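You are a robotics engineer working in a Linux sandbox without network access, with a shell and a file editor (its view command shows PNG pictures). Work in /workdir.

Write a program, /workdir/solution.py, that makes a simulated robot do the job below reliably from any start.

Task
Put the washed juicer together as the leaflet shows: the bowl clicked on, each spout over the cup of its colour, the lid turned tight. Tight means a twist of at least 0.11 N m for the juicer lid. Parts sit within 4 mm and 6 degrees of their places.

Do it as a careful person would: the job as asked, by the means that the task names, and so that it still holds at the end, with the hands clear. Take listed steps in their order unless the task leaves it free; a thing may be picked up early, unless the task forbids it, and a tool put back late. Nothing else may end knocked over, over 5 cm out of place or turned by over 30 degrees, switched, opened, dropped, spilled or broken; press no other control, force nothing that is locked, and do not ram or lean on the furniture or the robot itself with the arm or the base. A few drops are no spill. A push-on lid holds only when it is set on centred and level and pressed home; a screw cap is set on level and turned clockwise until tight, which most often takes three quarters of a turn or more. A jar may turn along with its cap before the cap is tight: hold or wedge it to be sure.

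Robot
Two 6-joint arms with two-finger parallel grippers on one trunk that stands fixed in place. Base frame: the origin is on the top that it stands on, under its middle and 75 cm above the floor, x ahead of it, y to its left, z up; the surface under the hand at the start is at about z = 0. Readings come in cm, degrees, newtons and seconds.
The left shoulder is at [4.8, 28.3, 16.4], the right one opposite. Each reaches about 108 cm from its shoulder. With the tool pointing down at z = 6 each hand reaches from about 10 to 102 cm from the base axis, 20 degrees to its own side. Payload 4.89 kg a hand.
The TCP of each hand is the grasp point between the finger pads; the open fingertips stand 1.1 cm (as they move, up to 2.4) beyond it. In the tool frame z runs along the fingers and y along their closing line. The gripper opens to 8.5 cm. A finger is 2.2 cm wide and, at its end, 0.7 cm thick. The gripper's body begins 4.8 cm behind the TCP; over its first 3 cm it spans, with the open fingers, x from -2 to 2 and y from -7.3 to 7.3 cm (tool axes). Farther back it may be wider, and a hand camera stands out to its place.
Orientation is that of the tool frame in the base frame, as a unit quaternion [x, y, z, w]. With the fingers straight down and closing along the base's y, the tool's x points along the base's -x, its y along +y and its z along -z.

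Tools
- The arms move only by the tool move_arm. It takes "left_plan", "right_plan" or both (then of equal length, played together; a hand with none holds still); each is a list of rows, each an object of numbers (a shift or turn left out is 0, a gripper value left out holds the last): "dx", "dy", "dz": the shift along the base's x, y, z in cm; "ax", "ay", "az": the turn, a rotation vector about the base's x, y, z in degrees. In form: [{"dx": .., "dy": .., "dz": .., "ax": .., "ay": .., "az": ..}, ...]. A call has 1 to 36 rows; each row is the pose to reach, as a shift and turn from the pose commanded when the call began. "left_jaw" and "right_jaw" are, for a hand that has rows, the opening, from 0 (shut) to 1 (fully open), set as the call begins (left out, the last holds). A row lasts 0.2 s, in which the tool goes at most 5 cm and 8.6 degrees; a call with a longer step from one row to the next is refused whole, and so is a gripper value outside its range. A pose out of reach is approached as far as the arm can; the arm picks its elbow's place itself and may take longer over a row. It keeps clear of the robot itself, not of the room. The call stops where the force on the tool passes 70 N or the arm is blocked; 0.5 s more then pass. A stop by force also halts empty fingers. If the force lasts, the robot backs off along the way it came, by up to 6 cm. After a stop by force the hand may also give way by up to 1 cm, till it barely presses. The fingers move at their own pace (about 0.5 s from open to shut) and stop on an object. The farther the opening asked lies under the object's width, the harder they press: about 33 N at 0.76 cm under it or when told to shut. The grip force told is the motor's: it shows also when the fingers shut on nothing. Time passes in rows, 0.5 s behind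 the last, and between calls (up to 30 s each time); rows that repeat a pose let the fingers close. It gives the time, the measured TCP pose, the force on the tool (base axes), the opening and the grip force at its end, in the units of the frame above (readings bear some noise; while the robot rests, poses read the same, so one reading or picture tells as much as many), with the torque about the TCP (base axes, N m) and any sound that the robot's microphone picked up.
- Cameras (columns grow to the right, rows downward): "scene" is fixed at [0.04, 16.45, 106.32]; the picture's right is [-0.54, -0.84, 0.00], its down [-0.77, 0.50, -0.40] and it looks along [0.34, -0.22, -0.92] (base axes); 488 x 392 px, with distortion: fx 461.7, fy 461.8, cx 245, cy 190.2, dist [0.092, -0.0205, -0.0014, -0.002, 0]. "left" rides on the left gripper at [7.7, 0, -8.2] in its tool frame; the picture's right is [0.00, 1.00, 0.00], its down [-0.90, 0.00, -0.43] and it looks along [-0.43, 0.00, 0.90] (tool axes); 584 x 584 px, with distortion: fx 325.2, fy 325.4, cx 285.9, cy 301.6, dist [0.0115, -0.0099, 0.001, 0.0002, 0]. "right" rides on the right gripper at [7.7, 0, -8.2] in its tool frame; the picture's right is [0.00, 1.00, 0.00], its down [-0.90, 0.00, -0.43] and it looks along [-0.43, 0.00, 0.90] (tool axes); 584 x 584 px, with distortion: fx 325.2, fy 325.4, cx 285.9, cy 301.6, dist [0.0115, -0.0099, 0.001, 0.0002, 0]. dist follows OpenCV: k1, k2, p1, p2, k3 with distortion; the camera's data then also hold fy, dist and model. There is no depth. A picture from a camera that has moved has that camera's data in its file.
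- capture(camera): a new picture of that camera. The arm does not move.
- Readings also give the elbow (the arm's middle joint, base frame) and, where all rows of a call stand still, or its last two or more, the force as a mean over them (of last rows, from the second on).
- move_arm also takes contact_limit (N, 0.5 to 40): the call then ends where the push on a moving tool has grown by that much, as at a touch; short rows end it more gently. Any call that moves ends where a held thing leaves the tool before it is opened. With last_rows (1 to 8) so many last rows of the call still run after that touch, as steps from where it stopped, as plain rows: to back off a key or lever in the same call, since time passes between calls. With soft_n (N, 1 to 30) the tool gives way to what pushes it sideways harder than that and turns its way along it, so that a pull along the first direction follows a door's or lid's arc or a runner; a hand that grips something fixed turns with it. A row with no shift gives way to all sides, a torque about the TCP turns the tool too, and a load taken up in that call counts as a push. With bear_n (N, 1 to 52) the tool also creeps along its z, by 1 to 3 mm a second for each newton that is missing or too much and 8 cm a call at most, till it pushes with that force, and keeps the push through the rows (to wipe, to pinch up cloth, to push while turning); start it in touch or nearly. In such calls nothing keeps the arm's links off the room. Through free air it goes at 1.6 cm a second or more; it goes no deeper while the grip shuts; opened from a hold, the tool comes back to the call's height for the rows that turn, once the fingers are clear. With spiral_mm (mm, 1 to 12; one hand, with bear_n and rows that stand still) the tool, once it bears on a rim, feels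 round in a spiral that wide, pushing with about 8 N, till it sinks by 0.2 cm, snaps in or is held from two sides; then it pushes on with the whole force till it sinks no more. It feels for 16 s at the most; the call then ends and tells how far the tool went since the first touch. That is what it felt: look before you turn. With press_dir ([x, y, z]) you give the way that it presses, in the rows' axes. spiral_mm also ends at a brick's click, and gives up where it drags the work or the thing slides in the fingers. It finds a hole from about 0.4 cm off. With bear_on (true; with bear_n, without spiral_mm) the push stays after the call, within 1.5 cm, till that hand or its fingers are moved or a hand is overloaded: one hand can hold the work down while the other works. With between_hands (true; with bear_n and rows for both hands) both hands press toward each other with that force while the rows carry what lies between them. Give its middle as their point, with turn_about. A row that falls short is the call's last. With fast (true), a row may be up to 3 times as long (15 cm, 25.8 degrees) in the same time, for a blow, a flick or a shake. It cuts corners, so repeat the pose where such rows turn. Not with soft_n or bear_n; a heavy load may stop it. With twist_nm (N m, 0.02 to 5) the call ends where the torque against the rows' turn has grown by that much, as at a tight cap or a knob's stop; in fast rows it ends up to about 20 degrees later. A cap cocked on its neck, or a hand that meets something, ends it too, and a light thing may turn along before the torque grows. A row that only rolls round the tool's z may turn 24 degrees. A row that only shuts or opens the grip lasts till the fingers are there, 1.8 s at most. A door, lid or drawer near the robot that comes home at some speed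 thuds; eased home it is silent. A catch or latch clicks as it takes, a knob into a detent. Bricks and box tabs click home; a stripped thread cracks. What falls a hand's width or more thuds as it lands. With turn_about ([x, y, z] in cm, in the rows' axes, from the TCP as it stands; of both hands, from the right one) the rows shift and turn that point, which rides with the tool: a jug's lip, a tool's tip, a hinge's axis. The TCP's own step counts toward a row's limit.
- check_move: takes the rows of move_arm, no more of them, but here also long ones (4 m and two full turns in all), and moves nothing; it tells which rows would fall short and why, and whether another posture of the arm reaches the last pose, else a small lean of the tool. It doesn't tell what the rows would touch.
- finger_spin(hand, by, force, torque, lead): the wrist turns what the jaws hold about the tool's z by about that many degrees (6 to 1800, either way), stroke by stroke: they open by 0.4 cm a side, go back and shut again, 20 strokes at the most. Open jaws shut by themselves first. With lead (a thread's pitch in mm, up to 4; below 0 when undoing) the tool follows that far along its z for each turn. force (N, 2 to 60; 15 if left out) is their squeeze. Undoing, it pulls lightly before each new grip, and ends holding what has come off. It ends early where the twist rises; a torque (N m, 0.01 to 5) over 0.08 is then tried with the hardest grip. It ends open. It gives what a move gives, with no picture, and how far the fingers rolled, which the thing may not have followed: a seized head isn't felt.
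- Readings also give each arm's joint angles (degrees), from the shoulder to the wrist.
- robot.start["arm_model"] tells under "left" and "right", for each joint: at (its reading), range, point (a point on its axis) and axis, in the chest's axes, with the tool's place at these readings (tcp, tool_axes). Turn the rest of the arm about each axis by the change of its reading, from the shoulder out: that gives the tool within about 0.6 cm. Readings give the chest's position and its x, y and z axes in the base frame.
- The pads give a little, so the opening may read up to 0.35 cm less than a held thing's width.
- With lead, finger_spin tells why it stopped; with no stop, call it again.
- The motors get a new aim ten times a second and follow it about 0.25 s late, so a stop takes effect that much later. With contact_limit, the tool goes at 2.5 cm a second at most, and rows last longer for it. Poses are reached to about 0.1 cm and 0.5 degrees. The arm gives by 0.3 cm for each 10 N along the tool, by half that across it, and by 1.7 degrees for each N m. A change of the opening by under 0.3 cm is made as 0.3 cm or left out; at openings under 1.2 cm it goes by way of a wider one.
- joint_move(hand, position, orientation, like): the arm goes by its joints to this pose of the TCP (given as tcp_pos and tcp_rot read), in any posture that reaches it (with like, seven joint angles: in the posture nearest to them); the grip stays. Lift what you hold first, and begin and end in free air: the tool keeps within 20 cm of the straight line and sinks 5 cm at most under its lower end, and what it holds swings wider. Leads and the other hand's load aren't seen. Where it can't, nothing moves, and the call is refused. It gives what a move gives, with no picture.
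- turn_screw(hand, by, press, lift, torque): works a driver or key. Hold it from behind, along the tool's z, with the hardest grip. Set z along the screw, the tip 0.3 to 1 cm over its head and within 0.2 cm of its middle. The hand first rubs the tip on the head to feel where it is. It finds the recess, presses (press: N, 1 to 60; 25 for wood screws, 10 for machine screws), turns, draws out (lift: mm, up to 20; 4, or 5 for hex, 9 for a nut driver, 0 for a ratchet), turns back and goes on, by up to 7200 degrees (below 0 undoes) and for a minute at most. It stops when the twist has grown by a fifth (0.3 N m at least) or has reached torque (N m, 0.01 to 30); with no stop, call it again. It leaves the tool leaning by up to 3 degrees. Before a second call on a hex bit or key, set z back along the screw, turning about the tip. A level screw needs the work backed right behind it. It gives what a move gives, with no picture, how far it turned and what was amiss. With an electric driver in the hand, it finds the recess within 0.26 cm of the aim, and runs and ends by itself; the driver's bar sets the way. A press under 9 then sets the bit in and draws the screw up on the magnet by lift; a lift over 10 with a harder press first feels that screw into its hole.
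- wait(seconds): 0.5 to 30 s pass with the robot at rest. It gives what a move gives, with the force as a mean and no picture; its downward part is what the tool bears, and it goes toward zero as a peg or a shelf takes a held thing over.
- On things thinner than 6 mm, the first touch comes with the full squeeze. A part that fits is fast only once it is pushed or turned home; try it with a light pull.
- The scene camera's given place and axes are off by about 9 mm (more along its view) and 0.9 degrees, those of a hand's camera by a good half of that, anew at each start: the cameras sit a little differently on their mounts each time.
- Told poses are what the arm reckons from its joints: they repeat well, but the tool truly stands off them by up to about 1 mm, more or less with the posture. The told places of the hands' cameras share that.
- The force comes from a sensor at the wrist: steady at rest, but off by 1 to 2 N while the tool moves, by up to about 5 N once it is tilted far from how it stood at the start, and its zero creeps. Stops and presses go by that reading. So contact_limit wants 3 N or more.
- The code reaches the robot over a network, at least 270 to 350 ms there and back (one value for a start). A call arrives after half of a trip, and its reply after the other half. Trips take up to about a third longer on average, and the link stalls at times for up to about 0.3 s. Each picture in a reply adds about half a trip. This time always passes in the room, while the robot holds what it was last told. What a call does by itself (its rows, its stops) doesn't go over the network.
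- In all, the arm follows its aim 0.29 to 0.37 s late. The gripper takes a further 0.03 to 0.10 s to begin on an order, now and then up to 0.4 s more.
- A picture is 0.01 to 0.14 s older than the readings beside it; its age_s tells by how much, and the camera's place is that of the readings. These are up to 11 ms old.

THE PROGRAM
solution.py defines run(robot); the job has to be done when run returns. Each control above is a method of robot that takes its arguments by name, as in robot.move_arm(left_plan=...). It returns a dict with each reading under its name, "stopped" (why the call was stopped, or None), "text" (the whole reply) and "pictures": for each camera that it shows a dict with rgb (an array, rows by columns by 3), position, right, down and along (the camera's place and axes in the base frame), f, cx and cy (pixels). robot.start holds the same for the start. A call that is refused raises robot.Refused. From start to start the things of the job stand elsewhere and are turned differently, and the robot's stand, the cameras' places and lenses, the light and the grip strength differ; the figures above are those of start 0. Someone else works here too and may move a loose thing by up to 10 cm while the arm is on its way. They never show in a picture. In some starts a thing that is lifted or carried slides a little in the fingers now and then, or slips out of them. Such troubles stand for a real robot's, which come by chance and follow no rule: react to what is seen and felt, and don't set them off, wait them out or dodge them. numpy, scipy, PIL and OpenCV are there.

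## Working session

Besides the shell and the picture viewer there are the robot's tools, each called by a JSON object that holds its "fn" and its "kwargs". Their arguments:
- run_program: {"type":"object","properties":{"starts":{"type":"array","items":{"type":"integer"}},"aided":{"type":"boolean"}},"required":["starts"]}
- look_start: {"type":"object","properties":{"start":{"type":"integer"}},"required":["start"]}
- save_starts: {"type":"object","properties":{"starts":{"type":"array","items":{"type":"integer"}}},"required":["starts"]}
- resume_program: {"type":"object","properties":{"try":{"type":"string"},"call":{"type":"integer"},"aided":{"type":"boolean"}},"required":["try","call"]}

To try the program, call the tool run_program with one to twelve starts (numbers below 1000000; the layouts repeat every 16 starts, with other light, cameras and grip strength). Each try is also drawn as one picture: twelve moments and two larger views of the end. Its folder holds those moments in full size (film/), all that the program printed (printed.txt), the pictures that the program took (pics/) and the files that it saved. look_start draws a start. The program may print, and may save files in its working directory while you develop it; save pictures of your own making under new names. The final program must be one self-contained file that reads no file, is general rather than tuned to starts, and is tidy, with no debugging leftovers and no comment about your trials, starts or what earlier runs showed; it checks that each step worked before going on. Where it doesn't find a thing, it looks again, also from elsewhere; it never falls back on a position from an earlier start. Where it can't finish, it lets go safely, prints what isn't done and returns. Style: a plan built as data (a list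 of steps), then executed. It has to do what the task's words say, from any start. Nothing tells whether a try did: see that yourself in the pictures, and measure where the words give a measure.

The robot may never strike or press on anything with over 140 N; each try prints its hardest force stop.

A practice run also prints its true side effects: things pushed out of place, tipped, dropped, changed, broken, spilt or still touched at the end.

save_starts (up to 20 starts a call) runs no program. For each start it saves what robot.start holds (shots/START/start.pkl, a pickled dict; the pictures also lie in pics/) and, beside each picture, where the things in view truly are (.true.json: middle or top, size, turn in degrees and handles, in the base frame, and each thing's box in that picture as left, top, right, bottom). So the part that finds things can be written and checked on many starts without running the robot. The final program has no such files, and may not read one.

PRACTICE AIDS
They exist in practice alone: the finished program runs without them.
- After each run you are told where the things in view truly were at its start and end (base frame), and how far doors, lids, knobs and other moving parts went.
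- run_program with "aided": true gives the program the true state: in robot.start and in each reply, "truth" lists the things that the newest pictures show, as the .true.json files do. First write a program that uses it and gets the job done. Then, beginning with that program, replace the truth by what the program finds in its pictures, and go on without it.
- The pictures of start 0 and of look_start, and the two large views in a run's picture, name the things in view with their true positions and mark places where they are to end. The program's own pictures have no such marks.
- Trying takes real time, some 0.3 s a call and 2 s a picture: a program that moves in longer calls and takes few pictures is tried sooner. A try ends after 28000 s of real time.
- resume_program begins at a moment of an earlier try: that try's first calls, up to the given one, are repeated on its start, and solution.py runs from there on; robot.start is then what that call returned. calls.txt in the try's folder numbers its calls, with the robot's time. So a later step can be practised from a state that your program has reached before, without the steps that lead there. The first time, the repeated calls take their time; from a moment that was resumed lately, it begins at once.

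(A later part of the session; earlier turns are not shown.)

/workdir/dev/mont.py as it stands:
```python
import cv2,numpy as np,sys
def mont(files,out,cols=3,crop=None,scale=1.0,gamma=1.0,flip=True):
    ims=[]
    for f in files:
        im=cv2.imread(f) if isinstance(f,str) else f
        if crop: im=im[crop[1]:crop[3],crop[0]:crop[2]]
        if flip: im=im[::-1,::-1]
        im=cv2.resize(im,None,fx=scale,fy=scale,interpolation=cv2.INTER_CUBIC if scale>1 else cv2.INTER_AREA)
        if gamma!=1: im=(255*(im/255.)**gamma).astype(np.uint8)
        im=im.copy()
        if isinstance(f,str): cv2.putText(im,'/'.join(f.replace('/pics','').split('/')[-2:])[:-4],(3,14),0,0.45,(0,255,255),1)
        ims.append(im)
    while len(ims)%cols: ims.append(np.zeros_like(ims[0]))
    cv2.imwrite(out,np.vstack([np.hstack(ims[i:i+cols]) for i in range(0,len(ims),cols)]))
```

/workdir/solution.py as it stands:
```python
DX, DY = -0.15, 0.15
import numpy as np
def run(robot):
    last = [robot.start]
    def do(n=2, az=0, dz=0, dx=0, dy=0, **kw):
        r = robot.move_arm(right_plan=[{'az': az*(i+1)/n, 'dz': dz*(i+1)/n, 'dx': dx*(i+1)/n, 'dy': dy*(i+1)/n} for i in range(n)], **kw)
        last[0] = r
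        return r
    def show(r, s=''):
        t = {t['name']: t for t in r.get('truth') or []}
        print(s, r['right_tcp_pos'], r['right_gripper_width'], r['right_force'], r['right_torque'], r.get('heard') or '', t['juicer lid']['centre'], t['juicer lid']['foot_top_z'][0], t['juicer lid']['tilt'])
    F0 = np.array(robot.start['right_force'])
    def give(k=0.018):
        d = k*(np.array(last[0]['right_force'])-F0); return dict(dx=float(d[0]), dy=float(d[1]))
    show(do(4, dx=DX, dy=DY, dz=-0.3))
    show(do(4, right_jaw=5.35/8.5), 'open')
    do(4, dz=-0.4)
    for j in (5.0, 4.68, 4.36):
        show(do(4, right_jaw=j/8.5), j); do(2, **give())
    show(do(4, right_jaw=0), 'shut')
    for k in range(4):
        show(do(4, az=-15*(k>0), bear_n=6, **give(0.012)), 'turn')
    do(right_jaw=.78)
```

```bash
cd /workdir; ls; cat build.sh; wc -l src/*; cat src/c_job.py
```

```text
__pycache__
build.sh
dev
pics
runs
shots
solution.py
src
src_011
src_012
start0
#!/bin/bash
cd /workdir
if [ "$1" = final ]; then cat src/head.py src/a_vision.py src/b_arm.py src/c_job.py | grep -v '^ *note(' > solution.py
else cat src/a_vision.py src/b_arm.py src/c_job.py dev/harness.py > solution.py; fi
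python3 -m py_compile solution.py && wc -l solution.py
  491 src/a_vision.py
  108 src/b_arm.py
  509 src/c_job.py
 1108 total


# ---------------------------------------------------------------- the parts


@dataclass(eq=False)
class Part:
    """A part of the juicer: its place in the frame of the base, and how it is gripped."""

    name: str
    shape: Shape
    z: float             # height of its foot at its place
    mouth: float         # height of the top of what it is lowered into or over
    width: float         # opening of the fingers when shut on it
    depth: float         # how far below its top the fingertips reach
    opening: float       # opening of the fingers on the way to it
    wall: float = 0.0    # radius of the wall that is pinched; 0 if it is taken by both sides
    x: float = 0.0       # its place along the base
    on: object = None    # the part that centres it, unless the base does
    proud: float = 0.0   # how much higher it rests until it is pressed or turned home
    slack: float = 0.3   # from how far above its place it slides home by itself
    lean: int = 20       # how far the hand may lean on it
    plain: float = 0.44  # the score from which it counts as seen
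    orange: bool = False
    keyed: bool = False
    screwed: bool = False

    def grip(self, yaw, lean, side):
        """The hand's pose on the part, in the part's frame."""
        tips = self.shape.height - self.depth + 0.66 * np.sin(np.radians(lean))
        return pose(yaw=yaw) @ pose(0, side * self.wall, tips, 0, lean) @ pose(z=fingertip(self.width))

    def bodies(self, T):
        return [(self.shape, T)] + [(SPOUT_ROOM, T @ pose(x)) for x in (-7.3, 7.3) if self.keyed]


PULP_CUP = Part('pulp cup', CUP, z=0.7, mouth=4.5, width=5.77, depth=2.2, opening=7.6, x=-RING_X, lean=30)
JUICE_CUP = Part('juice cup', CUP, z=0.7, mouth=4.5, width=5.77, depth=2.2, opening=7.6, x=RING_X, lean=30, orange=True)
JUICE_SIEVE = Part('sieve', SIEVE, z=5.8, mouth=6.7, width=5.89, depth=1.0, opening=7.6, x=RING_X, on=JUICE_CUP,
                   slack=0.5, plain=0.58)
JUICING_BOWL = Part('bowl', BOWL, z=8.0, mouth=11.0, width=0.47, depth=2.6, opening=2.6, wall=5.37, proud=0.1,
                    keyed=True)
BASKET = Part('strainer basket', STRAINER, z=9.4, mouth=15.5, width=0.45, depth=0.9, opening=2.2, wall=4.72,
              on=JUICING_BOWL)
JUICER_AUGER = Part('auger', AUGER, z=9.4, mouth=16.7, width=1.8, depth=1.8, opening=3.8, slack=0.5, lean=30,
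                    orange=True)
JUICER_LID = Part('lid', LID, z=14.7, mouth=16.8, width=4.5, depth=1.35, opening=6.6, on=JUICING_BOWL, proud=0.35,
                  lean=0, screwed=True)
JUICER_HOPPER = Part('hopper', HOPPER, z=20.9, mouth=22.2, width=0.3, depth=0.85, opening=1.5, wall=4.39, on=JUICER_LID,
                     slack=0.5)
JUICER_PUSHER = Part('pusher', PUSHER, z=17.45, mouth=24.2, width=2.5, depth=2.0, opening=4.3, on=JUICER_LID, slack=1.0,
                     lean=30)
PARTS = [PULP_CUP, JUICE_CUP, JUICE_SIEVE, JUICING_BOWL, BASKET, JUICER_AUGER, JUICER_LID, JUICER_HOPPER, JUICER_PUSHER]


def sightings(views, part, others):
    """(score, pose) of each place where these views show the part standing on the table."""
    guesses = []
    for view in views:
        for T in sweep(view, part.shape, pose(*view.camera()[:2, 3] + (9, 0), 0.4), (27, 27)):
            if all(apart(T, other) > 1 for other in guesses):
                guesses.append(T)
    rim = np.vstack([circle(0.9 * r, z)[0] for r, z in part.shape.section if r and z == part.shape.height])
    for T in guesses:
        T, found = fit(views, part.shape, settle(views, part.shape, [T], (0.6, 0.6, 0.4)), (X, Y, Z), others)
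        scores, shares = np.array([likeness(view, part.shape, T, others) for view in views]).T
        score = (found + scores @ shares / max(shares.sum(), 1.5)) / 2
        warmth = np.concatenate([view.warmth(moved(T, rim))[view.in_sight(moved(T, rim))] for view in views])
        orange = (warmth > 0.15).sum() > len(warmth) / 2
        if score > part.plain and orange == part.orange and -0.4 < T[2, 3] < 1:
            yield score, T


def in_hand(views, part, held):
    """The part's pose in the hand as the views show it; held is what it was before."""
    views = [view.within(view.hand) for view in views]
    pivot = pose(z=part.depth / 2 - fingertip(part.width))
    rivals = [T @ inverse(pivot) @ held
              for T in turned(pivot, leans=range(-9, 10, 3), rolls=(-6, -3, 0, 3, 6) if part.wall else (0,))]
    free = (X, Y, Z, TILT_X, TILT_Y) if part.wall else (X, Z, TILT_Y)
    held, score = reconsider(views, part.shape, fit(views, part.shape, held, free)[0], rivals, (0.6, 0, 1.2), free)
    if score < 0.35:
        raise Trouble(f'the {part.name} is not in the hand')
    return spouts_aligned(views, held, range(-10, 11, 2)) if part.keyed and shows_spout(held) else held


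def overlap(body, other):
    return apart(body[1], other[1]) < 0.8 * (body[0].radius + other[0].radius)


# ---------------------------------------------------------------- the job

NEAR_SPOTS = (33, 12), (31, 25), (37, 34), (32, 41)
FAR_SPOTS = (28, 4), (42, 8), (44, 24), (40, 45)


class Job:
    """What is known of the table, and the steps that change it."""

    def __init__(self, robot):
        readings = dict(robot.start)
        self.sounds = []     # a snap where the bowl clicked on, a pop where it came off
        self.arms = {side: Arm(robot, side, readings, self.sounds) for side in ('left', 'right')}
        self.base = {}       # arm: the pose of the juicer's base as that arm reckons it
        self.loose = {}      # part: its pose on the table
        self.scores = {}     # part: how plainly it was seen there
        self.fitted = {}     # part: its pose in the frame of the base
        self.load = None     # (arm, hand pose where it was taken, opening) while a part is held
        self.snags = []      # hand poses that the arm was kept from reaching
        self.mishap = None   # (arm, hand pose) at the latest trouble

    # ---- what stands where

    def juicer(self, arm, but=None):
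        """The (shape, pose) bodies of the juicer as far as it is built."""
        base = self.base[arm]
        bodies = [(BASE, base)] + [(PLATE, base @ pose(x)) for x in (-RING_X, RING_X)]
        return bodies + [body for part, T in self.fitted.items() if part is not but for body in part.bodies(base @ T)]

    def bodies(self, arm, but=None):
        return self.juicer(arm) + [body for part, T in self.loose.items() if part is not but for body in part.bodies(T)]

    def place(self, arm, part):
        """Where the part comes to rest when it is set down."""
        x, y = self.fitted[part.on][:2, 3] if part.on else (part.x, 0)
        return self.base[arm] @ pose(x, y, part.z + part.proud)

    def top(self):
        poses = {**self.loose, **self.fitted}
        return max([BASE.height] + [T[2, 3] + part.shape.height for part, T in poses.items()])

    def clicked(self):
        return self.sounds[-1:] == ['snap']

    # ---- getting about

    def make_room(self, arm):
        for other in self.arms.values():
            if other is not arm and apart(other.pose, other.park) > 2:
                self.travel(other, other.park)

    def travel(self, arm, goal, jaw=None, hang=3.0):
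        """Takes the hand up, across and down to the goal. hang is how far its load reaches below the TCP."""
        if goal is not arm.park:
            self.make_room(arm)
        height = self.top() + 2.5 + hang
        up, over = (shifted(T, z=max(height - T[2, 3], 0)) for T in (arm.pose, goal))
        stopped = arm.go(up, over, goal, jaw=jaw)
        if stopped:
            raise Trouble(f'the {arm.side} hand was stopped on its way')

    def nearest_arm(self):
        return min(self.arms.values(), key=lambda arm: apart(arm.pose, self.base[arm]))

    def look_from(self, arm, goal, hang=3.0):
        self.travel(arm, goal, hang=hang)
        return arm.look()

    # ---- finding things

    def learn_base(self, side):
        """Finds the juicer's base, and with it how this hand's camera truly sits."""
        arm = self.arms[side]
        for x, y in ((35, 4 + 5 * arm.sign), (45, 4), (32, 22), (32, -14)):
            guess = find_base(self.look_from(arm, pose(x, y, 33)))
            if guess is not None:
                ring = ((0, 32, 3, -12), (-75, 26, 3, 0), (0, 18, 4, 0), (75, 26, 3, 0), (0, 32, 3, 12))
                views = [self.look_from(arm, pose(*guess[:2, 3], z, yaw * arm.sign) @ pose(ahead, aside * arm.sign))
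                         for yaw, z, ahead, aside in ring]
                base = calibrate(views, guess)
                if base is not None:
                    note('base', side, coordinates(base), arm.mount)
                    self.base[arm] = base
                    return
        raise Trouble('the base was not found')

    def survey(self, side, spots=NEAR_SPOTS):
        """Looks over one side of the table from these spots (ahead, aside) and notes the parts that stand there."""
        arm = self.arms[side]
        views = [self.look_from(arm, pose(x, y * arm.sign, 33)) for x, y in spots]
        taken = self.juicer(arm)
        hits = [(self.scores[part], T, part) for part, T in self.loose.items()]
        hits += [(*hit, part) for part in PARTS if part not in self.fitted for hit in sightings(views, part, taken)]
        note('hits', [(part.name, round(float(score), 2), T[:3, 3].round(1).tolist()) for score, T, part in hits])
        known, self.loose = self.loose, {}
        for score, T, part in sorted(hits, key=lambda hit: -hit[0]):
            if part not in self.loose and not any(overlap((part.shape, T), body) for body in taken):
                if part.keyed and T is not known.get(part):
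                    T = spouts_aligned(views, T, range(0, 360, 2))
                self.loose[part], self.scores[part] = T, score
                taken.append((part.shape, T))

    def search(self, part):
        """Looks for a part, first where the latest trouble came up, then all over the table."""
        rounds = [(side, spots) for spots in (NEAR_SPOTS, FAR_SPOTS) for side in self.arms]
        if self.mishap:
            arm, hand = self.mishap
            x, y = np.clip(hand[0, 3] + 3, 31, 46), min(hand[1, 3] * arm.sign, 33)
            rounds.insert(0, (arm.side, ((x, y - 7), (x + 5, y), (x, y + 7))))
        for side, spots in rounds:
            self.survey(side, spots)
            if part in self.loose:
                return
        raise Trouble(f'the {part.name} was not found')

    def confirm(self, arm, part):
        """Looks at a loose part from close by. Returns how far it stands from where it was thought to be."""
        view, others, before = arm.look(), self.bodies(arm, but=part), self.loose.pop(part)
        T = fit([view], part.shape, settle([view], part.shape, [before], (3, 3, 0.2), others), (X, Y, Z), others)[0]
        score = likeness(view, part.shape, T, others)[0]
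        note('confirm', part.name, score, coordinates(T), T[:2, 3] - before[:2, 3])
        if score < 0.4:
            raise Trouble(f'the {part.name} is not where it was')
        self.loose[part] = T
        return T[:3, 3] - before[:3, 3]

    def follow_juicer(self):
        """Looks whether the juicer has been moved, and if so notes its new place."""
        arm = self.nearest_arm()
        base = self.base[arm]
        view = self.look_from(arm, pose(base[0, 3] + 3, base[1, 3], self.top() + 16))
        moved_to = relocate(view, Assembly(self.juicer(arm), base), base)
        self.base = {each: moved_to @ inverse(base) @ old for each, old in self.base.items()}

    # ---- choosing a grip

    def awkwardness(self, arm, part, at, grip):
        """What speaks against this grip on the part at this pose; infinite where it is ruled out."""
        hand = at @ grip
        points = moved(hand, hand_points(part.opening))
        around = [(shape, T) for shape, T in self.bodies(arm, but=part) if apart(T, at) > 2]
        room = min(shape.room(moved(inverse(T), points)) for shape, T in around)
        over_spout = part.keyed and abs(grip[1, 3]) < 0.55 * part.wall
        if min(room, arm.shoulder_room(hand, around + part.bodies(at))) < 0.2 or abs(yaw_of(hand)) > 120 or over_spout:
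            return np.inf
        return (3 * max(1.5 - room, 0)
                + 4 * max(1 - arm.shoulder_room(hand, part.bodies(shifted(at, z=16))), 0)
                + 0.4 * max(25 - np.linalg.norm(arm.wrist(hand)), 0)
                + 2 * (part.keyed and not shows_spout(inverse(grip)))
                + 5 * sum(apart(hand, snag) < 3 and np.trace(hand[:3, :3].T @ snag[:3, :3]) > 2.7 for snag in self.snags)
                + 0.15 * apart(hand, self.base[arm]) + abs(yaw_of(hand)) / 60 + tilt_of(grip) / 10)

    def in_reach(self, arm, part, hand):
        """Whether the arm can come down to this pose with some room to spare."""
        self.make_room(arm)
        inward = arm.column - hand[:2, 3]
        high = shifted(hand, z=self.top() + 4 + part.shape.height - hand[2, 3])
        return arm.reaches([high, shifted(hand, z=4), hand, shifted(hand, *0.7 * inward / np.linalg.norm(inward))],
                           part.opening)

    def choose_grip(self, part):
        """The best arm and grip for the part, and by how much it is to be turned about its axis at its place."""
        options, reached = [], {}
        yaws = np.arange(0, 360, 15)
        for arm in self.arms.values():
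            ends = self.loose[part], self.place(arm, part)
            if arm.sign * ends[0][1, 3] < -8:
                continue
            for lean, side in product(range(0, part.lean + 1, 10), (-1, 1) if part.wall else (0,)):
                costs = [[self.awkwardness(arm, part, at, part.grip(yaw, lean, side)) for yaw in yaws] for at in ends]
                if part.screwed:  # the wrist needs more than half a turn in hand
                    costs[1] = np.where(wrapped(yaw_of(ends[1]) + yaws) > 90, costs[1], np.inf)
                options += [(costs[0][i] + costs[1][j], arm, lean, side, yaws[i], yaws[j])
                            for i, j in product(range(len(yaws)), repeat=2) if i == j or not part.keyed]
        for cost, arm, lean, side, *pair in sorted(options, key=lambda option: option[0]):
            if cost == np.inf or len(reached) > 80:
                break
            for end, (at, yaw) in enumerate(zip((self.loose[part], self.place(arm, part)), pair)):
                key = arm, lean, side, end, yaw
                if key not in reached:
                    reached[key] = self.in_reach(arm, part, at @ part.grip(yaw, lean, side))
                if not reached[key]:
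                    break
            else:
                note('grip', part.name, arm.side, cost, lean, side, [int(p) for p in pair], len(reached))
                return arm, part.grip(pair[0], lean, side), pair[1] - pair[0]
        raise Trouble(f'the {part.name} is out of reach')

    # ---- carrying

    def take(self, arm, part, grip):
        """Picks the part up, and lifts it gently until it is clear of its neighbours."""
        above = part.depth + 2
        self.travel(arm, shifted(self.loose[part] @ grip, z=above), jaw=part.opening)
        self.confirm(arm, part)
        hand = self.loose[part] @ grip
        arm.go(shifted(hand, z=above))
        if arm.go(shifted(hand, z=above - 1.5), hand, step=0.4, contact_limit=5):
            self.snags.append(hand)
            raise Trouble(f'the fingers met something on the way down to the {part.name}')
        if np.linalg.norm(self.confirm(arm, part)) > 0.35:
            raise Trouble(f'the {part.name} has shifted')
        self.load = arm, hand, part.opening
        del self.loose[part]
        if not arm.shut(part.width):
            raise Trouble(f'the fingers missed the {part.name}')
        if arm.go(shifted(hand, z=8), step=0.5, contact_limit=15):
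            raise Trouble(f'the {part.name} did not come up')

    def set_down(self, arm, part, grip, turn):
        """Lowers the held part onto its place. Returns its pose in the hand."""
        def hand(held, foot):
            place = self.place(arm, part)
            return pose(*place[:2, 3], foot, yaw_of(place) + turn) @ inverse(held)

        taken = inverse(grip)
        rest, hover, hang = part.z + part.proud, part.mouth + 1.2, hand(taken, 0)[2, 3]
        for _ in range(3):
            # One look beside the juicer and one over it, so that only the part is the same in both.
            high = hand(taken, self.top() + 2.5)
            beside = self.look_from(arm, shifted(high, *6 * heading(yaw_of(high))), hang)
            seen = in_hand([beside], part, taken)
            base = self.base[arm]
            score, share = likeness(beside, Assembly(self.juicer(arm), base), base, [(part.shape, beside.hand @ seen)])
            note('juicer', score, share)
            if score < 0.3 < share:
                raise Trouble('the juicer is not where it was')
            held = in_hand([beside, self.look_from(arm, hand(seen, hover), hang)], part, taken)
            arm.go(hand(held, hover))
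            arm.tare()
            stopped = (arm.go(hand(held, hover), hand(held, rest + 0.7), step=0.25, contact_limit=4)
                       or arm.go(hand(held, rest - 0.5), step=0.12, contact_limit=4))
            gap = (arm.pose @ held)[2, 3] - rest
            note('lowered', part.name, bool(stopped), gap, arm.pose[:2, 3] - hand(held, rest)[:2, 3], arm.width)
            if stopped and gap < part.slack or arm.width < 0.05:
                return held
        raise Trouble(f'the {part.name} does not go onto its place')

    def bring(self, part):
        """Fetches the part and lowers it onto its place. Returns the arm and the part's pose in its hand."""
        if part not in self.loose:
            self.search(part)
        arm, grip, turn = self.choose_grip(part)
        self.take(arm, part, grip)
        return arm, self.set_down(arm, part, grip, turn)

    def release(self, arm, part):
        self.load = None
        arm.set_jaw(part.opening)

    def put_back(self):
        """Puts a held part back where it was taken, and frees the fingers."""
        if self.load:
            (arm, hand, opening), self.load = self.load, None
            if arm.width > 0.05:
                if apart(arm.pose, hand) > 1:
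                    self.travel(arm, shifted(hand, z=3), hang=10)
                arm.go(hand, step=0.2, contact_limit=4)
            arm.set_jaw(opening)

    def inspect(self, arm, part, z):
        """Looks at the part from above. Returns its pose, and whether it sits level at its place with its foot at z."""
        place, others, yaw = self.place(arm, part), self.juicer(arm, but=part), yaw_of(arm.pose)
        height = max(self.top(), z + part.shape.height) + 5.5
        arm.go(shifted(arm.pose, z=height - arm.pose[2, 3]), pose(*place[:2, 3] + 4 * heading(yaw), height, yaw))
        view = arm.look()
        expected = fit([view], part.shape, shifted(place, z=z - place[2, 3]), others=others)[0]
        rivals = turned(expected, leans=(-8, 0, 8), rolls=(-8, 0, 8))
        T, score = reconsider([view], part.shape, expected, rivals, (1.2, 1.2, 1.2), (X, Y, Z, TILT_X, TILT_Y), others)
        if score < 0.35:
            raise Trouble(f'the {part.name} is not seen at its place')
        if part.keyed:
            T = spouts_aligned([view], T, range(-20, 21, 2))
        own = inverse(self.base[arm]) @ T
        note('check', part.name, score, coordinates(own))
        turn = abs(yaw_of(own)) if part.keyed else 0
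        return T, np.linalg.norm(own[:3, 3] - (part.x, 0, z)) < 0.35 and max(tilt_of(own), turn) < 4

    def check(self, arm, part, z, fast=True):
        """Notes the part as fitted if it sits well with its foot at z and is fast; else as loose, to be set on anew."""
        self.fitted.pop(part, None)
        T, seated = self.inspect(arm, part, z)
        if not (seated and fast):
            self.loose[part], self.scores[part] = T, part.plain
            raise Trouble(f'the {part.name} is not home')
        self.fitted[part] = inverse(self.base[arm]) @ T

    # ---- turning the lid

    def regrip(self, part):
        """Takes hold of the lid where it sits. Returns the arm and the lid's pose in its hand."""
        arm, grip = self.nearest_arm(), part.grip(115, 0, 0)
        hand = pose(*(self.base[arm] @ self.fitted[part])[:3, 3]) @ grip
        self.travel(arm, shifted(hand, z=2.5), jaw=part.opening)
        arm.tare()
        if arm.go(hand, step=0.4, contact_limit=5) or not arm.shut(part.width):
            self.release(arm, part)
            raise Trouble(f'the fingers missed the {part.name}')
        return arm, inverse(grip)

    @staticmethod
    def stroke(arm, held):
        """Turns the gripped lid clockwise as far as the wrist goes. Returns whether it became tight."""
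        axis = pose(*moved(held, np.array([0, 0, LID.height]))[:2])

        def turn(angle, **options):
            # The hand gives way to what pushes it sideways, since a side load unclicks the bowl.
            give = 0.012 * arm.wrench[:2]
            poses = [shifted(arm.pose @ axis @ pose(yaw=-angle * share) @ inverse(axis), *give * share)
                     for share in (0.25, 0.5, 0.75, 1)]
            stopped = arm.play(poses, bear_n=6, **options)['stopped']
            note('turn', arm.wrench)
            return stopped

        turn(0)
        snug, firm = False, 0
        while yaw_of(arm.pose) > -105:
            if not snug:
                snug = turn(20, twist_nm=0.06) or arm.wrench[5] > 0.09
                continue
            turn(3)
            firm = firm + 1 if arm.wrench[5] > 0.15 else 0
            if arm.wrench[5] > 0.3 or firm == 8:
                return True
        return False

    # ---- the steps

    def put(self, part):
        """Fetches the part and sets it on its place."""
        arm, _ = self.bring(part)
        self.release(arm, part)
        self.check(arm, part, part.z + part.proud)

    def click(self, part):
        """Presses the bowl home by its floor, a fingertip on either side of the drive shaft."""
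        if part not in self.fitted:
            self.put(part)
        arm = self.nearest_arm()
        T = self.base[arm] @ self.fitted[part]
        floor = pose(*T[:2, 3], T[2, 3] + 1.4 + fingertip(2.2), yaw_of(arm.pose))
        self.travel(arm, shifted(floor, z=7), jaw=2.2)
        if not arm.go(shifted(floor, z=1), step=0.5, contact_limit=5):
            for force in (22, 32, 42):
                if not self.clicked():
                    arm.play([arm.pose] * 8, bear_n=force)
        self.check(arm, part, part.z, fast=self.clicked())

    def screw_on(self, part):
        """Sets the lid on the bowl and, with the same grip, turns it clockwise until it is tight."""
        arm, held = self.regrip(part) if part in self.fitted else self.bring(part)
        start = arm.pose
        tight = self.stroke(arm, held)
        if tight and part not in self.fitted and yaw_of(start) - yaw_of(arm.pose) < 90:
            arm.go(start)
            raise Trouble('the lid does not take the thread')
        self.release(arm, part)
        if not tight:
            self.check(arm, part, part.z + part.proud / 2)
            raise Trouble('the lid is not tight yet')
        self.fitted[part] = shifted(self.fitted[part.on], z=part.z - part.on.z)
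        if not self.inspect(arm, part, part.z)[1]:
            raise Trouble('the lid is not home')

    def recover(self):
        """After trouble: empties the hands and has a new look at the juicer."""
        arm = max(self.arms.values(), key=lambda arm: apart(arm.pose, arm.park))
        self.mishap = arm, arm.pose
        self.put_back()
        if len(self.base) == len(self.arms):
            self.follow_juicer()

    def clear_hands(self):
        for arm in self.arms.values():
            self.travel(arm, arm.park)


PLAN = [
    ('find the base with the left hand', Job.learn_base, 'left'),
    ('look over the left side', Job.survey, 'left'),
    ('find the base with the right hand', Job.learn_base, 'right'),
    ('look over the right side', Job.survey, 'right'),
    ('stand the pulp cup in the grey ring', Job.put, PULP_CUP),
    ('stand the juice cup in the orange ring', Job.put, JUICE_CUP),
    ('hang the sieve in the juice cup', Job.put, JUICE_SIEVE),
    ('set the bowl on the base, each spout over its cup', Job.put, JUICING_BOWL),
    ('click the bowl on', Job.click, JUICING_BOWL),
    ('set the strainer basket in the bowl', Job.put, BASKET),
    ('set the auger on the shaft', Job.put, JUICER_AUGER),
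    ('set the lid on the bowl and turn it tight', Job.screw_on, JUICER_LID),
    ('set the hopper on the lid', Job.put, JUICER_HOPPER),
    ('set the pusher in the chute', Job.put, JUICER_PUSHER),
    ('take the hands clear', Job.clear_hands),
]
ATTEMPTS = 5


def attempt(robot, action, *arguments):
    """Runs an action. Returns whether it went well."""
    try:
        action(*arguments)
    except (Trouble, robot.Refused) as trouble:
        print(f'Trouble: {trouble}.')
        return False
    return True


def run(robot):
    job = Job(robot)
    for index, (_, action, *arguments) in enumerate(PLAN):
        for _ in range(ATTEMPTS):
            if attempt(robot, action, job, *arguments):
                break
            attempt(robot, job.recover)
        else:
            attempt(robot, job.clear_hands)
            print('Not done: ' + '; '.join(step[0] for step in PLAN[index:-1]) + '.')
            return
    print('The juicer is put together.' if job.clicked() else 'Not done: the bowl has come unclicked.')
```

```bash
cd /workdir; cat src/b_arm.py; cat /tmp/exp.py
```

```text
# ---------------------------------------------------------------- arms


class Trouble(Exception):
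    """A step did not go as planned."""


class Arm:
    """One arm. Its poses are those of the hand's frame: the TCP, with z up the tool and the camera toward -x."""

    def __init__(self, robot, side, readings, sounds):
        self.robot, self.side, self.readings, self.sounds = robot, side, readings, sounds
        self.sign = 1 if side == 'left' else -1
        self.column = np.array(robot.start['arm_model'][side]['point'][0][:2])
        self.seat = inverse(self.pose) @ told_camera(robot.start['pictures'][side])
        self.mount = np.zeros(6)
        self.park = pose(33, 41 * self.sign, 36)
        self.zero = np.zeros(6)

    def reading(self, name):
        return np.array(self.readings[f'{self.side}_{name}'])

    @property
    def pose(self):
        T = pose(*self.reading('tcp_pos'))
        T[:3, :3] = Rotation.from_quat(self.reading('tcp_rot')).as_matrix() * (-1, 1, -1)
        return T

    @property
    def width(self):
        return float(self.reading('gripper_width'))

    @property
    def wrench(self):
        """Force and torque on the tool since the last tare."""
        return np.r_[self.reading('force'), self.reading('torque')] - self.zero

    def tare(self):
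        self.zero += self.wrench

    def wrist(self, hand):
        """Where the wrist stands (x, y), from the arm's column, when the hand is at this pose."""
        return moved(hand, np.array([0, 0, 24.2]))[:2] - self.column

    def shoulder_room(self, hand, bodies):
        """How far the drum of the shoulder, which swings with the arm, stays from these (shape, pose) bodies."""
        x, y = self.wrist(hand)
        swing = np.arctan2(y, x) + self.sign * np.arcsin(min(13.3 / np.hypot(x, y), 1))
        back = inverse(pose(*self.column, 16.4, np.degrees(swing)))
        rooms = []
        for shape, T in bodies:
            ahead, aside, above = moved(back, T[:3, 3])
            from_axis = np.linalg.norm(((ahead, -above) - shape.section).clip(0), axis=1).min()
            rooms.append(max(from_axis - 8.3, abs(aside + 13 * self.sign) - 8 - shape.radius))
        return min(rooms)

    def plan(self, poses):
        here = self.pose
        rows = [np.r_[T[:3, 3] - here[:3, 3], Rotation.from_matrix(T[:3, :3] @ here[:3, :3].T).as_rotvec(degrees=True)]
                for T in poses]
        return {f'{self.side}_plan': [dict(zip(('dx', 'dy', 'dz', 'ax', 'ay', 'az'), row.tolist())) for row in rows]}

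    def play(self, poses, jaw=None, **options):
        """One call of move_arm through these poses. Returns its reply."""
        if jaw is not None:
            options[f'{self.side}_jaw'] = min(jaw / 8.5, 1.0)
        reply = self.robot.move_arm(**self.plan(poses), **options)
        self.readings.update(reply)
        self.sounds += re.findall('snap|pop', reply.get('heard', ''))
        return reply

    def path(self, goals, step, turn=7.5):
        """Short steps from here through the goals; the wrist never turns through the back."""
        poses, start = [], coordinates(self.pose)
        for goal in map(coordinates, goals):
            run = goal - start
            count = int(max(np.linalg.norm(run[:3]) / step, np.linalg.norm(run[3:]) / turn)) + 1
            poses += [pose(*(start + run * (i + 1) / count)) for i in range(count)]
            start = goal
        return poses

    def go(self, *goals, jaw=None, step=4.0, **options):
        """Moves through the goals. Returns why it was stopped, or None."""
        poses = self.path(goals, step)
        for first in range(0, len(poses), 22):
            stopped = self.play(poses[first:first + 22], jaw, **options)['stopped']
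            if stopped:
                return stopped
        return None

    def reaches(self, poses, jaw):
        return 'every row is in reach' in self.robot.check_move(**self.plan(poses), **{f'{self.side}_jaw': jaw / 8.5})

    def set_jaw(self, jaw):
        self.play([self.pose] * 4, jaw)

    def shut(self, width):
        """Shuts the fingers on a thing this wide, gently at first. Returns whether they hold it."""
        for jaw in (width + 0.4, width - 0.1, 0) if width > 1.2 else (0,):
            self.set_jaw(jaw)
        note('shut', self.width)
        return max(width - 0.4, 0.05) < self.width < width + 0.4

    def look(self):
        picture = self.robot.capture(camera=self.side)['pictures'][self.side]
        return View(picture, self.width, self.seat, self.mount)
import numpy as np
def run(robot):
    last = [robot.start]
    def do(n=2, az=0, dz=0, dx=0, dy=0, **kw):
        r = robot.move_arm(right_plan=[{'az': az*(i+1)/n, 'dz': dz*(i+1)/n, 'dx': dx*(i+1)/n, 'dy': dy*(i+1)/n} for i in range(n)], **kw)
        last[0] = r
        return r
    def show(r, s=''):
        t = {t['name']: t for t in r.get('truth') or []}
        print(s, r['right_tcp_pos'], r['right_gripper_width'], r['right_force'], r['right_torque'], r.get('heard') or '', t['juicer lid']['centre'], t['juicer lid']['foot_top_z'][0], t['juicer lid']['tilt'])
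    F0 = np.array(robot.start['right_force'])
    def give(k=0.018):
        d = k*(np.array(last[0]['right_force'])-F0); return dict(dx=float(d[0]), dy=float(d[1]))
    show(do(4, dx=DX, dy=DY, dz=-0.3))
    show(do(4, right_jaw=5.35/8.5), 'open')
    do(4, dz=-0.4)
    for j in (5.0, 4.68, 4.36):
        show(do(4, right_jaw=j/8.5), j); do(2, **give())
    show(do(4, right_jaw=0), 'shut')
    for k in range(4):
        show(do(4, az=-15*(k>0), bear_n=6, **give(0.012)), 'turn')
    do(right_jaw=.78)
```

```bash
cd /workdir; ls runs | tail -20; cat dev/t22.py; cd dev; python3 t22.py sieve 40 019_start39 | cut -c1-220
```

```text
016_start16
017_start16
018_start20
018_start23
018_start38
019_start32
019_start33
019_start34
019_start35
019_start36
019_start37
019_start39
019_start40
019_start41
019_start42
019_start43
019_start44
020_start32
021_start32
022_start32
from lg import *
name=sys.argv[1]; p=NAMES[name]
for d in sys.argv[3:]:
  r=Run(d); on=False; k=0
  print('==',d,'base',coordinates(r.base['left'])[[0,1]],coordinates(r.base['right'])[[0,1]],[t['centre'] for t in r.log[0][2]['truth'] if t['name']=='juicer base'],r.M['left'],r.M['right'])
  for i,(n,kw,x) in enumerate(r.log):
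    N=r.notes.get(i,[])
    if any(l.startswith('grip ') for l in N): on=any(l.startswith('grip '+p.name) for l in N)
    if not on or not N or k>=int(sys.argv[2]): continue
    k+=1
    t=[t for t in (x.get('truth') or []) if t['name']==name] if isinstance(x,dict) else []
    s=''
    if n=='capture': s=str(coordinates(r.view(i).hand).round(1))
    if t: s+=f" {t[0]['centre']} tilt {t[0]['tilt']}"
    print(i,re.sub(' +',' ',s+' '+'; '.join(l[:75] for l in N if not l.startswith('juicer'))))Traceback (most recent call last):
  File "/workdir/dev/t22.py", line 2, in <module>
    name=sys.argv[1]; p=NAMES[name]
                        ~~~~~^^^^^^
KeyError: 'sieve'
```

```bash
cd /workdir; cat dev/harness.py; cat dev/lg.py; cat dev/sum.sh
```

```text
# ---- development only: records every call
import pickle as _pk, time as _tm
_job = run
class _Rec:
    def __init__(s, robot):
        s._r = robot; s.Refused = robot.Refused; s.start = robot.start; s.log = [('start', {}, robot.start)]
    def __getattr__(s, name):
        f = getattr(s._r, name)
        def call(**kw):
            r = f(**kw); s.log.append((name, kw, r))
            if name not in ('capture', 'check_move'):
                std = ('clock', 'chest', 'right joints', 'left joints', 'truth') + tuple(h + k for h in ('left_', 'right_') for k in ('tcp_', 'force', 'torque', 'gripper_width', 'grip_force', 'joint angles', 'elbow', 'mean force'))
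                extra = [l[:150] for l in r['text'].split('\n') if l and not l.startswith(std)]
                h = 'left' if 'left_plan' in kw else 'right'
                o = {k: (round(v, 2) if isinstance(v, float) else v) for k, v in kw.items() if not k.endswith('plan')}
                s.out.write(f"{len(s.log)-1} t={r['clock']:.1f} {h[0]} p={r[h+'_tcp_pos']} yaw={np.degrees(np.arctan2(*(-Rotation.from_quat(r[h+'_tcp_rot']).as_matrix()[1::-1,0]))):.1f} F={r[h+'_force']} T={r[h+'_torque']} w={r[h+'_gripper_width']} {o} {' | '.join(extra)}\n")
            else:
                s.out.write(f"{len(s.log)-1} {name} {r['text'][:200] if name == 'check_move' else ''}\n")
            return r
        return call
def run(robot):
    import builtins, traceback
    rec = _Rec(robot); rec.out = open('trace.txt', 'w')
    def say(*a, **k):
        builtins.print(*a, **k); rec.out.write('## ' + ' '.join(map(str, a)) + '\n')
    globals()['print'] = say
    globals()['note'] = lambda *a: rec.out.write('   # ' + ' '.join(str(np.round(x, 2)) if isinstance(x, (np.ndarray, float, np.floating)) else str(x) for x in a) + '\n')
    try:
        _job(rec)
    except Exception:
        say(traceback.format_exc())
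    finally:
        rec.out.close(); _pk.dump(rec.log, open('log.pkl', 'wb'))
import sys,pickle,glob,time,re,importlib.util
sys.path[:0]=['/workdir/dev']
import numpy as np,cv2
from mont import mont
G={'note':lambda *a:None,'__name__':'sol'}
exec(''.join(open(f'/workdir/src/{f}.py').read() for f in('a_vision','b_arm','c_job')),G)
globals().update({k:v for k,v in G.items() if k!='__name__'})
np.set_printoptions(suppress=True,precision=2,linewidth=200)
NAMES=dict(zip(['pulp cup','juice cup','juice sieve','juicing bowl','strainer basket','auger','juicer lid','hopper','pusher'],PARTS))
def hand_of(r,h):
    T=pose(*r[h+'_tcp_pos']); T[:3,:3]=Rotation.from_quat(r[h+'_tcp_rot']).as_matrix()*(-1,1,-1); return T
class Run:
    def __init__(s,d,mounts=True):
        s.d=d=d if d[0]=='/' else '/workdir/runs/'+d; s.log=pickle.load(open(d+'/log.pkl','rb')); s.trace=open(d+'/trace.txt').read().split('\n')
        s.M={h:np.zeros(6) for h in('left','right')}; s.base={}; s.notes={}; i=0
        for l in s.trace:
            if l[:1].isdigit(): i=int(l.split()[0])
            elif l.strip(): s.notes.setdefault(i,[]).append(l.strip('# '))
            m=re.match(r'\s+# base (\w+) \[(.*?)\] \[(.*?)\]',l)
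            if m:
                s.base[m[1]]=pose(*map(float,m[2].split()))
                if mounts: s.M[m[1]][:]=list(map(float,m[3].split()))
        s.caps=[]; last=s.log[0][2]; s.last={}
        for i,(n,kw,r) in enumerate(s.log):
            if n=='capture': s.caps.append(i); s.last[i]=last
            elif 'left_tcp_pos' in r: last=r
    def view(s,i):
        n,kw,r=s.log[i]; h=kw['camera']; last=s.last[i]
        st=s.log[0][2]; v=View(r['pictures'][h],last[h+'_gripper_width'],inverse(hand_of(st,h))@told_camera(st['pictures'][h]),s.M[h]); v.side=h; v.i=i; v.w=last[h+'_gripper_width']
        v.truth={t['name']:t for t in r.get('truth') or []}; return v
    def find(s,pat):
        """capture indices just before notes that match"""
        return [max(c for c in s.caps if c<=i) for i,L in s.notes.items() if any(re.search(pat,l) for l in L)]
def tpose(t): return pose(t['centre'][0],t['centre'][1],t['foot_top_z'][0],t['yaw'])
def draw(v,items,zoom=None,size=584,gamma=.7,others=(),mask=True):
    im=(255*v.rgb[:,:,::-1]**gamma).astype(np.uint8).copy()
    if mask: im[cv2.morphologyEx(v.open,cv2.MORPH_GRADIENT,np.ones((2,2)))>0]=(0,0,255)
    A=np.array([[size/584,0,0],[0,size/584,0]])
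    if zoom is not None:
        px=v.pixels(v.outline(*items[0])[0]).clip(0,584); c=(px.max(0)+px.min(0))/2; sc=size/((px.max(0)-px.min(0)).max()*zoom+1); A=np.array([[sc,0,size/2-sc*c[0]],[0,sc,size/2-sc*c[1]]])
    im=cv2.warpAffine(im,A,(size,size),flags=cv2.INTER_CUBIC)
    for k,(s,T) in enumerate(items):
        P,_=v.outline(s,T); P=P[v.in_sight(P,others)]
        for q in v.pixels(P)@A[:,:2].T+A[:,2]: cv2.circle(im,(int(round(q[0])),int(round(q[1]))),1,[(0,255,0),(0,255,255),(255,0,255)][k%3],-1)
    return im
#!/bin/bash
# compact notes of a run
for d in "$@"; do echo == $d; grep '#' /workdir/runs/$d/trace.txt | grep -v -e 'bottom' -e '# hits' -e '# base' | sed 's/  */ /g; s/reconsider/rc/; s/confirm [a-z ]*/cf /; s/assembly/as/; s/\[ /[/g; s/ \]/]/g; s/\([^0-9]\)0\.\([0-9]\)/\1.\2/g' | awk '{printf "%s;", substr($0,4,90)} /check|Trouble/{print ""}'; echo; done
```

```bash
cd /workdir/dev; python3 t22.py 'juice sieve' 40 019_start39 | cut -c1-220; python3 t22.py pusher 14 019_start34 | cut -c1-220
```

```text
== 019_start39 base [33.61  3.72] [33.63  3.66] [[33.7, 3.5, 5.5]] [ 0.75  0.09  0.49 -0.05 -0.25 -0.01] [ 0.15 -0.31 -0.03 -0.53  0.09 -0.2 ]
85  [36.6, -32.6, 1.4] tilt 0 grip sieve right 7.01 0 0 [0, 165] 2
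87 [ 36.5 -32.5 6.2 0. 0.2 -0. ] [36.6, -32.6, 1.4] tilt 0 confirm sieve 0.95 [ 36.49 -32.43 0.41 0. 0. 0. ] [-0.03 0.05
90 [ 36.5 -32.4 3.2 0. -0.2 -0.3] [36.6, -32.6, 1.4] tilt 0 confirm sieve 0.94 [ 36.51 -32.43 0.41 0. 0. 0. ] [ 0.02 -0. 
93  [36.6, -32.4, 1.4] tilt 0 shut 5.89
96 [30.3 1. 16.4 5.9 -0.2 0.2] [30.4, 1.0, 14.5] tilt 1 reconsider 0.71 0.71 [ 0.04 0. -0.04 0. -0.27 0. ]
98 [24.1 0.3 11.2 5.9 2.6 -0. ] [24.1, 0.3, 9.4] tilt 3 reconsider 0.74 0.74 [-0. 0. 0.01 0. -0.05 0. ]
101  [24.1, 0.4, 7.7] tilt 3 lowered sieve True 0.3 [-0.05 0.05] 5.85
104 [28.3 0.7 16.5 6. 0.1 -0.3] [24.1, 0.4, 7.4] tilt 12 reconsider 0.9 0.97 [ 0.13 -0.26 0.62 0.24 -7.57 -9.97]; check sieve 0.97 [10.22 -0.66 6.42 0.24 -7.57 -9.97]; Trouble: the sieve is not home.
108  [24.1, 0.4, 7.4] tilt 12 grip sieve right 3.16 0 0 [165, 165] 2
110 [24.4 0.3 12.2 6. 9.5 7.8] [24.1, 0.4, 7.4] tilt 12 confirm sieve 0.96 [ 23.86 0.61 6.46 -158.79 -7.57 -9.97] [ 0. 
113 [24.4 0.3 9.3 6.4 9.8 7.5] [24.1, 0.4, 7.4] tilt 12 confirm sieve 0.97 [ 23.85 0.61 6.46 -158.79 -7.57 -9.97] [-0. 
116  [24.1, 0.6, 7.4] tilt 12 shut 5.85
119 [30.3 1. 16.4 5.8 -0.3 0.2] [30.4, 1.0, 14.5] tilt 1 reconsider 0.7 0.69 [ 0. -0. 0. 0. -0.02 -0.01]
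121 [24.1 0.2 11.3 5.8 2.7 -0.1] [24.1, 0.2, 9.3] tilt 3 reconsider 0.72 0.72 [-0.03 0.01 -0.03 0. 0.18 0.05]
124  [24.1, 0.4, 7.7] tilt 5 lowered sieve True 0.49 [-0.05 0.07] 5.85
127 [28.3 0.8 16.5 6.1 0. -0.4] [24.2, 0.4, 7.4] tilt 11 reconsider 0.87 0.96 [ 0.12 -0.27 0.66 0.13 -6.38 -9.23]; check sieve 0.96 [10.11 -0.68 6.46 0.13 -6.38 -9.23]; Trouble: the sieve is not home.
131  [24.2, 0.4, 7.4] tilt 11 grip sieve right 3.15 0 0 [165, 165] 2
133 [24.4 0.4 12.3 6. 8.5 7.5] [24.2, 0.4, 7.4] tilt 11 confirm sieve 0.97 [ 23.94 0.64 6.42 -158.9 -6.38 -9.23] [-0.01
136 [24.4 0.3 9.2 6.5 8.2 7.1] [24.2, 0.4, 7.4] tilt 11 confirm sieve 0.96 [ 23.92 0.63 6.44 -158.9 -6.38 -9.23] [-0.02
139  [24.2, 0.6, 7.4] tilt 10 shut 5.81
142 [30.4 1. 16.4 5.9 -0.2 0. ] [30.6, 1.0, 14.5] tilt 1 reconsider 0.69 0.69 [-0.01 0. -0.01 0. 0.06 0.02]
144 [24. 0.3 11.2 5.9 3.7 0.1] [24.1, 0.3, 9.4] tilt 3 reconsider 0.72 0.72 [-0.05 0.01 -0.05 0. 0.38 0.1 ]
147  [24.1, 0.3, 7.6] tilt 6 lowered sieve True 0.39 [0.01 0. ] 5.73
150 [28.4 0.8 16.5 6.2 -0.1 -0.1] [24.2, 0.3, 7.3] tilt 11 reconsider 0.91 0.97 [ 0.16 -0.2 0.64 -0.18 -8.43 -6.7 ]; check sieve 0.97 [10.17 -0.51 6.44 -0.18 -8.43 -6.7 ]; Trouble: the sieve is not home.
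154  [24.2, 0.3, 7.3] tilt 11 grip sieve right 3.13 0 0 [165, 165] 2
156 [24.5 0.4 12.3 5.6 10. 4.2] [24.2, 0.3, 7.3] tilt 11 confirm sieve 0.97 [ 23.91 0.49 6.42 -159.21 -8.43 -6.7 ] [-0.04
159 [24.5 0.4 9.3 6.1 10. 4.2] [24.2, 0.3, 7.3] tilt 11 confirm sieve 0.97 [ 23.97 0.5 6.44 -159.21 -8.43 -6.7 ] [0.05 
162  [24.3, 0.5, 7.2] tilt 6 shut 5.73
165 [30.4 0.9 16.4 5.9 -0.3 0.1] [30.6, 1.0, 14.4] tilt 7 reconsider 0.61 0.62 [ 0.04 -0.01 0.04 0. -0.46 -0.12]
167 [24.3 0.3 11.4 6.2 7.1 -0.2] [24.3, 0.3, 10.0] tilt 1 reconsider 0.5 0.53 [ 0.4 -0.11 1.03 0. 0.4 0.11]
170  [24.3, 0.3, 7.2] tilt 1 lowered sieve False -0.43 [-0.04 -0.04] 5.69
172 [30.4 1. 16.3 6.3 0.2 0.1] [30.6, 1.0, 14.9] tilt 6 reconsider 0.6 0.67 [ 0.02 -0. 0.21 0.01 1.61 0.43]
174 [24.1 0.3 10.8 5.9 8.5 -0. ] [24.2, 0.3, 9.4] tilt 3 reconsider 0.64 0.7 [-0.17 0.05 -0.04 0.02 3.05 0.82]
177  [24.2, 0.4, 7.7] tilt 3 lowered sieve True 0.47 [-0.03 0.02] 5.69
180 [28.4 0.8 16.5 6. -0.1 0.2] [24.3, 0.3, 7.3] tilt 10 reconsider 0.91 0.96 [ 0.18 -0.22 0.58 -0.14 -7.81 -6.96]; check sieve 0.96 [10.11 -0.53 6.38 -0.14 -7.81 -6.96]; Trouble: the sieve is not home.
184  [24.3, 0.3, 7.3] tilt 10 grip sieve right 3.13 0 0 [165, 165] 2
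186 [24.5 0.4 12.2 5.7 9. 4.6] [24.3, 0.3, 7.3] tilt 10 confirm sieve 0.97 [ 24.02 0.51 6.41 -159.16 -7.81 -6.96] [ 0.02
189 [24.6 0.4 9.3 6.2 9.1 4.6] [24.3, 0.3, 7.3] tilt 10 confirm sieve 0.97 [ 24.01 0.51 6.41 -159.16 -7.81 -6.96] [-0.01
192  [24.4, 0.6, 7.2] tilt 6 shut 5.73
195 [30.3 1. 16.4 6.2 0. 0. ] [30.5, 1.0, 14.3] tilt 7 reconsider 0.62 0.62 [ 0. -0. 0. 0. -0.12 -0.03]
== 019_start34 base [25.24  4.2 ] [25.23  4.07] [[25.1, 4.1, 5.5]] [ 0.    0.17  0.11  0.07  0.51 -0.11] [-0.21  0.31  0.12 -0.21  0.46  0.3 ]
243  [18.9, 26.6, 4.4] tilt 0 grip pusher left 6.3 0 0 [45, 30] 9
245 [19.1 26.7 12.9 45.1 -0.1 0.3] [20.3, 31.8, 4.4] tilt 0 confirm pusher 0.17 [16.87 27.34 1.12 0. 0. 0. ] [-2.13 0.64]; Trouble: the pusher is not where it was.
253 [31. 33.7 33. 0.1 -0.1 0.1] [20.3, 31.8, 4.4] tilt 0 hits [('pusher', 0.67, [20.4, 31.8, 0.5])]
262  [20.3, 31.8, 4.4] tilt 0 grip pusher left 7.92 10 0 [330, 30] 9
264 [ 20.7 31.7 13. -30. 10.1 -0.2] [20.3, 31.8, 4.4] tilt 0 confirm pusher 0.73 [20.39 31.8 0.5 0. 0. 0. ] [ 0.01 -0.01]
267 [ 20.7 31.7 9. -30. 9.8 0.3] [20.3, 31.8, 4.4] tilt 0 confirm pusher 0.73 [20.37 31.78 0.46 0. 0. 0. ] [-0.02 -0.02]
270  [20.3, 31.8, 4.4] tilt 1 shut 2.53
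273 [31.6 3.7 35.1 -4.5 9.9 0.2] [31.1, 3.6, 30.6] tilt 1 reconsider 0.76 0.78 [ 0.53 -0.31 0.75 0.25 -7.04 -4.09]
275 [25.7 4.1 33.9 -4.5 10.4 -0.1] [25.2, 4.1, 29.4] tilt 1 reconsider 0.75 0.78 [ 0.61 -0.35 0.9 0.35 -8.27 -4.81]
279  [25.1, 4.1, 21.4] tilt 1 lowered pusher True 0.01 [-0. -0.03] 2.53
282 [29.2 3.9 31. -4.4 -0.3 0.1] [25.1, 4.1, 21.4] tilt 0 reconsider 0.7 0.76 [ 0.28 -0.03 0.62 0.02 -3.58 0.2 ]; check pusher 0.76 [ 0.25 -0.04 18.07 0.02 -3.58 0.2 ]; Trouble: the pusher is not home.
286  [25.1, 4.1, 21.4] tilt 0 grip pusher left 0.19 0 0 [30, 30] 2
288 [24.9 4.2 30.4 -4.5 -3. -1.6] [25.1, 4.1, 21.4] tilt 0 confirm pusher 0.71 [ 25.25 4.02 17.96 -34.49 -3.58 0.2 ] [-0.18 -0.0
291 [24.8 4.3 26.3 -4.4 -3.3 -2. ] [25.1, 4.1, 21.4] tilt 0 confirm pusher 0.62 [ 25.25 4.01 17.75 -34.49 -3.58 0.2 ] [ 0. -0.]
```

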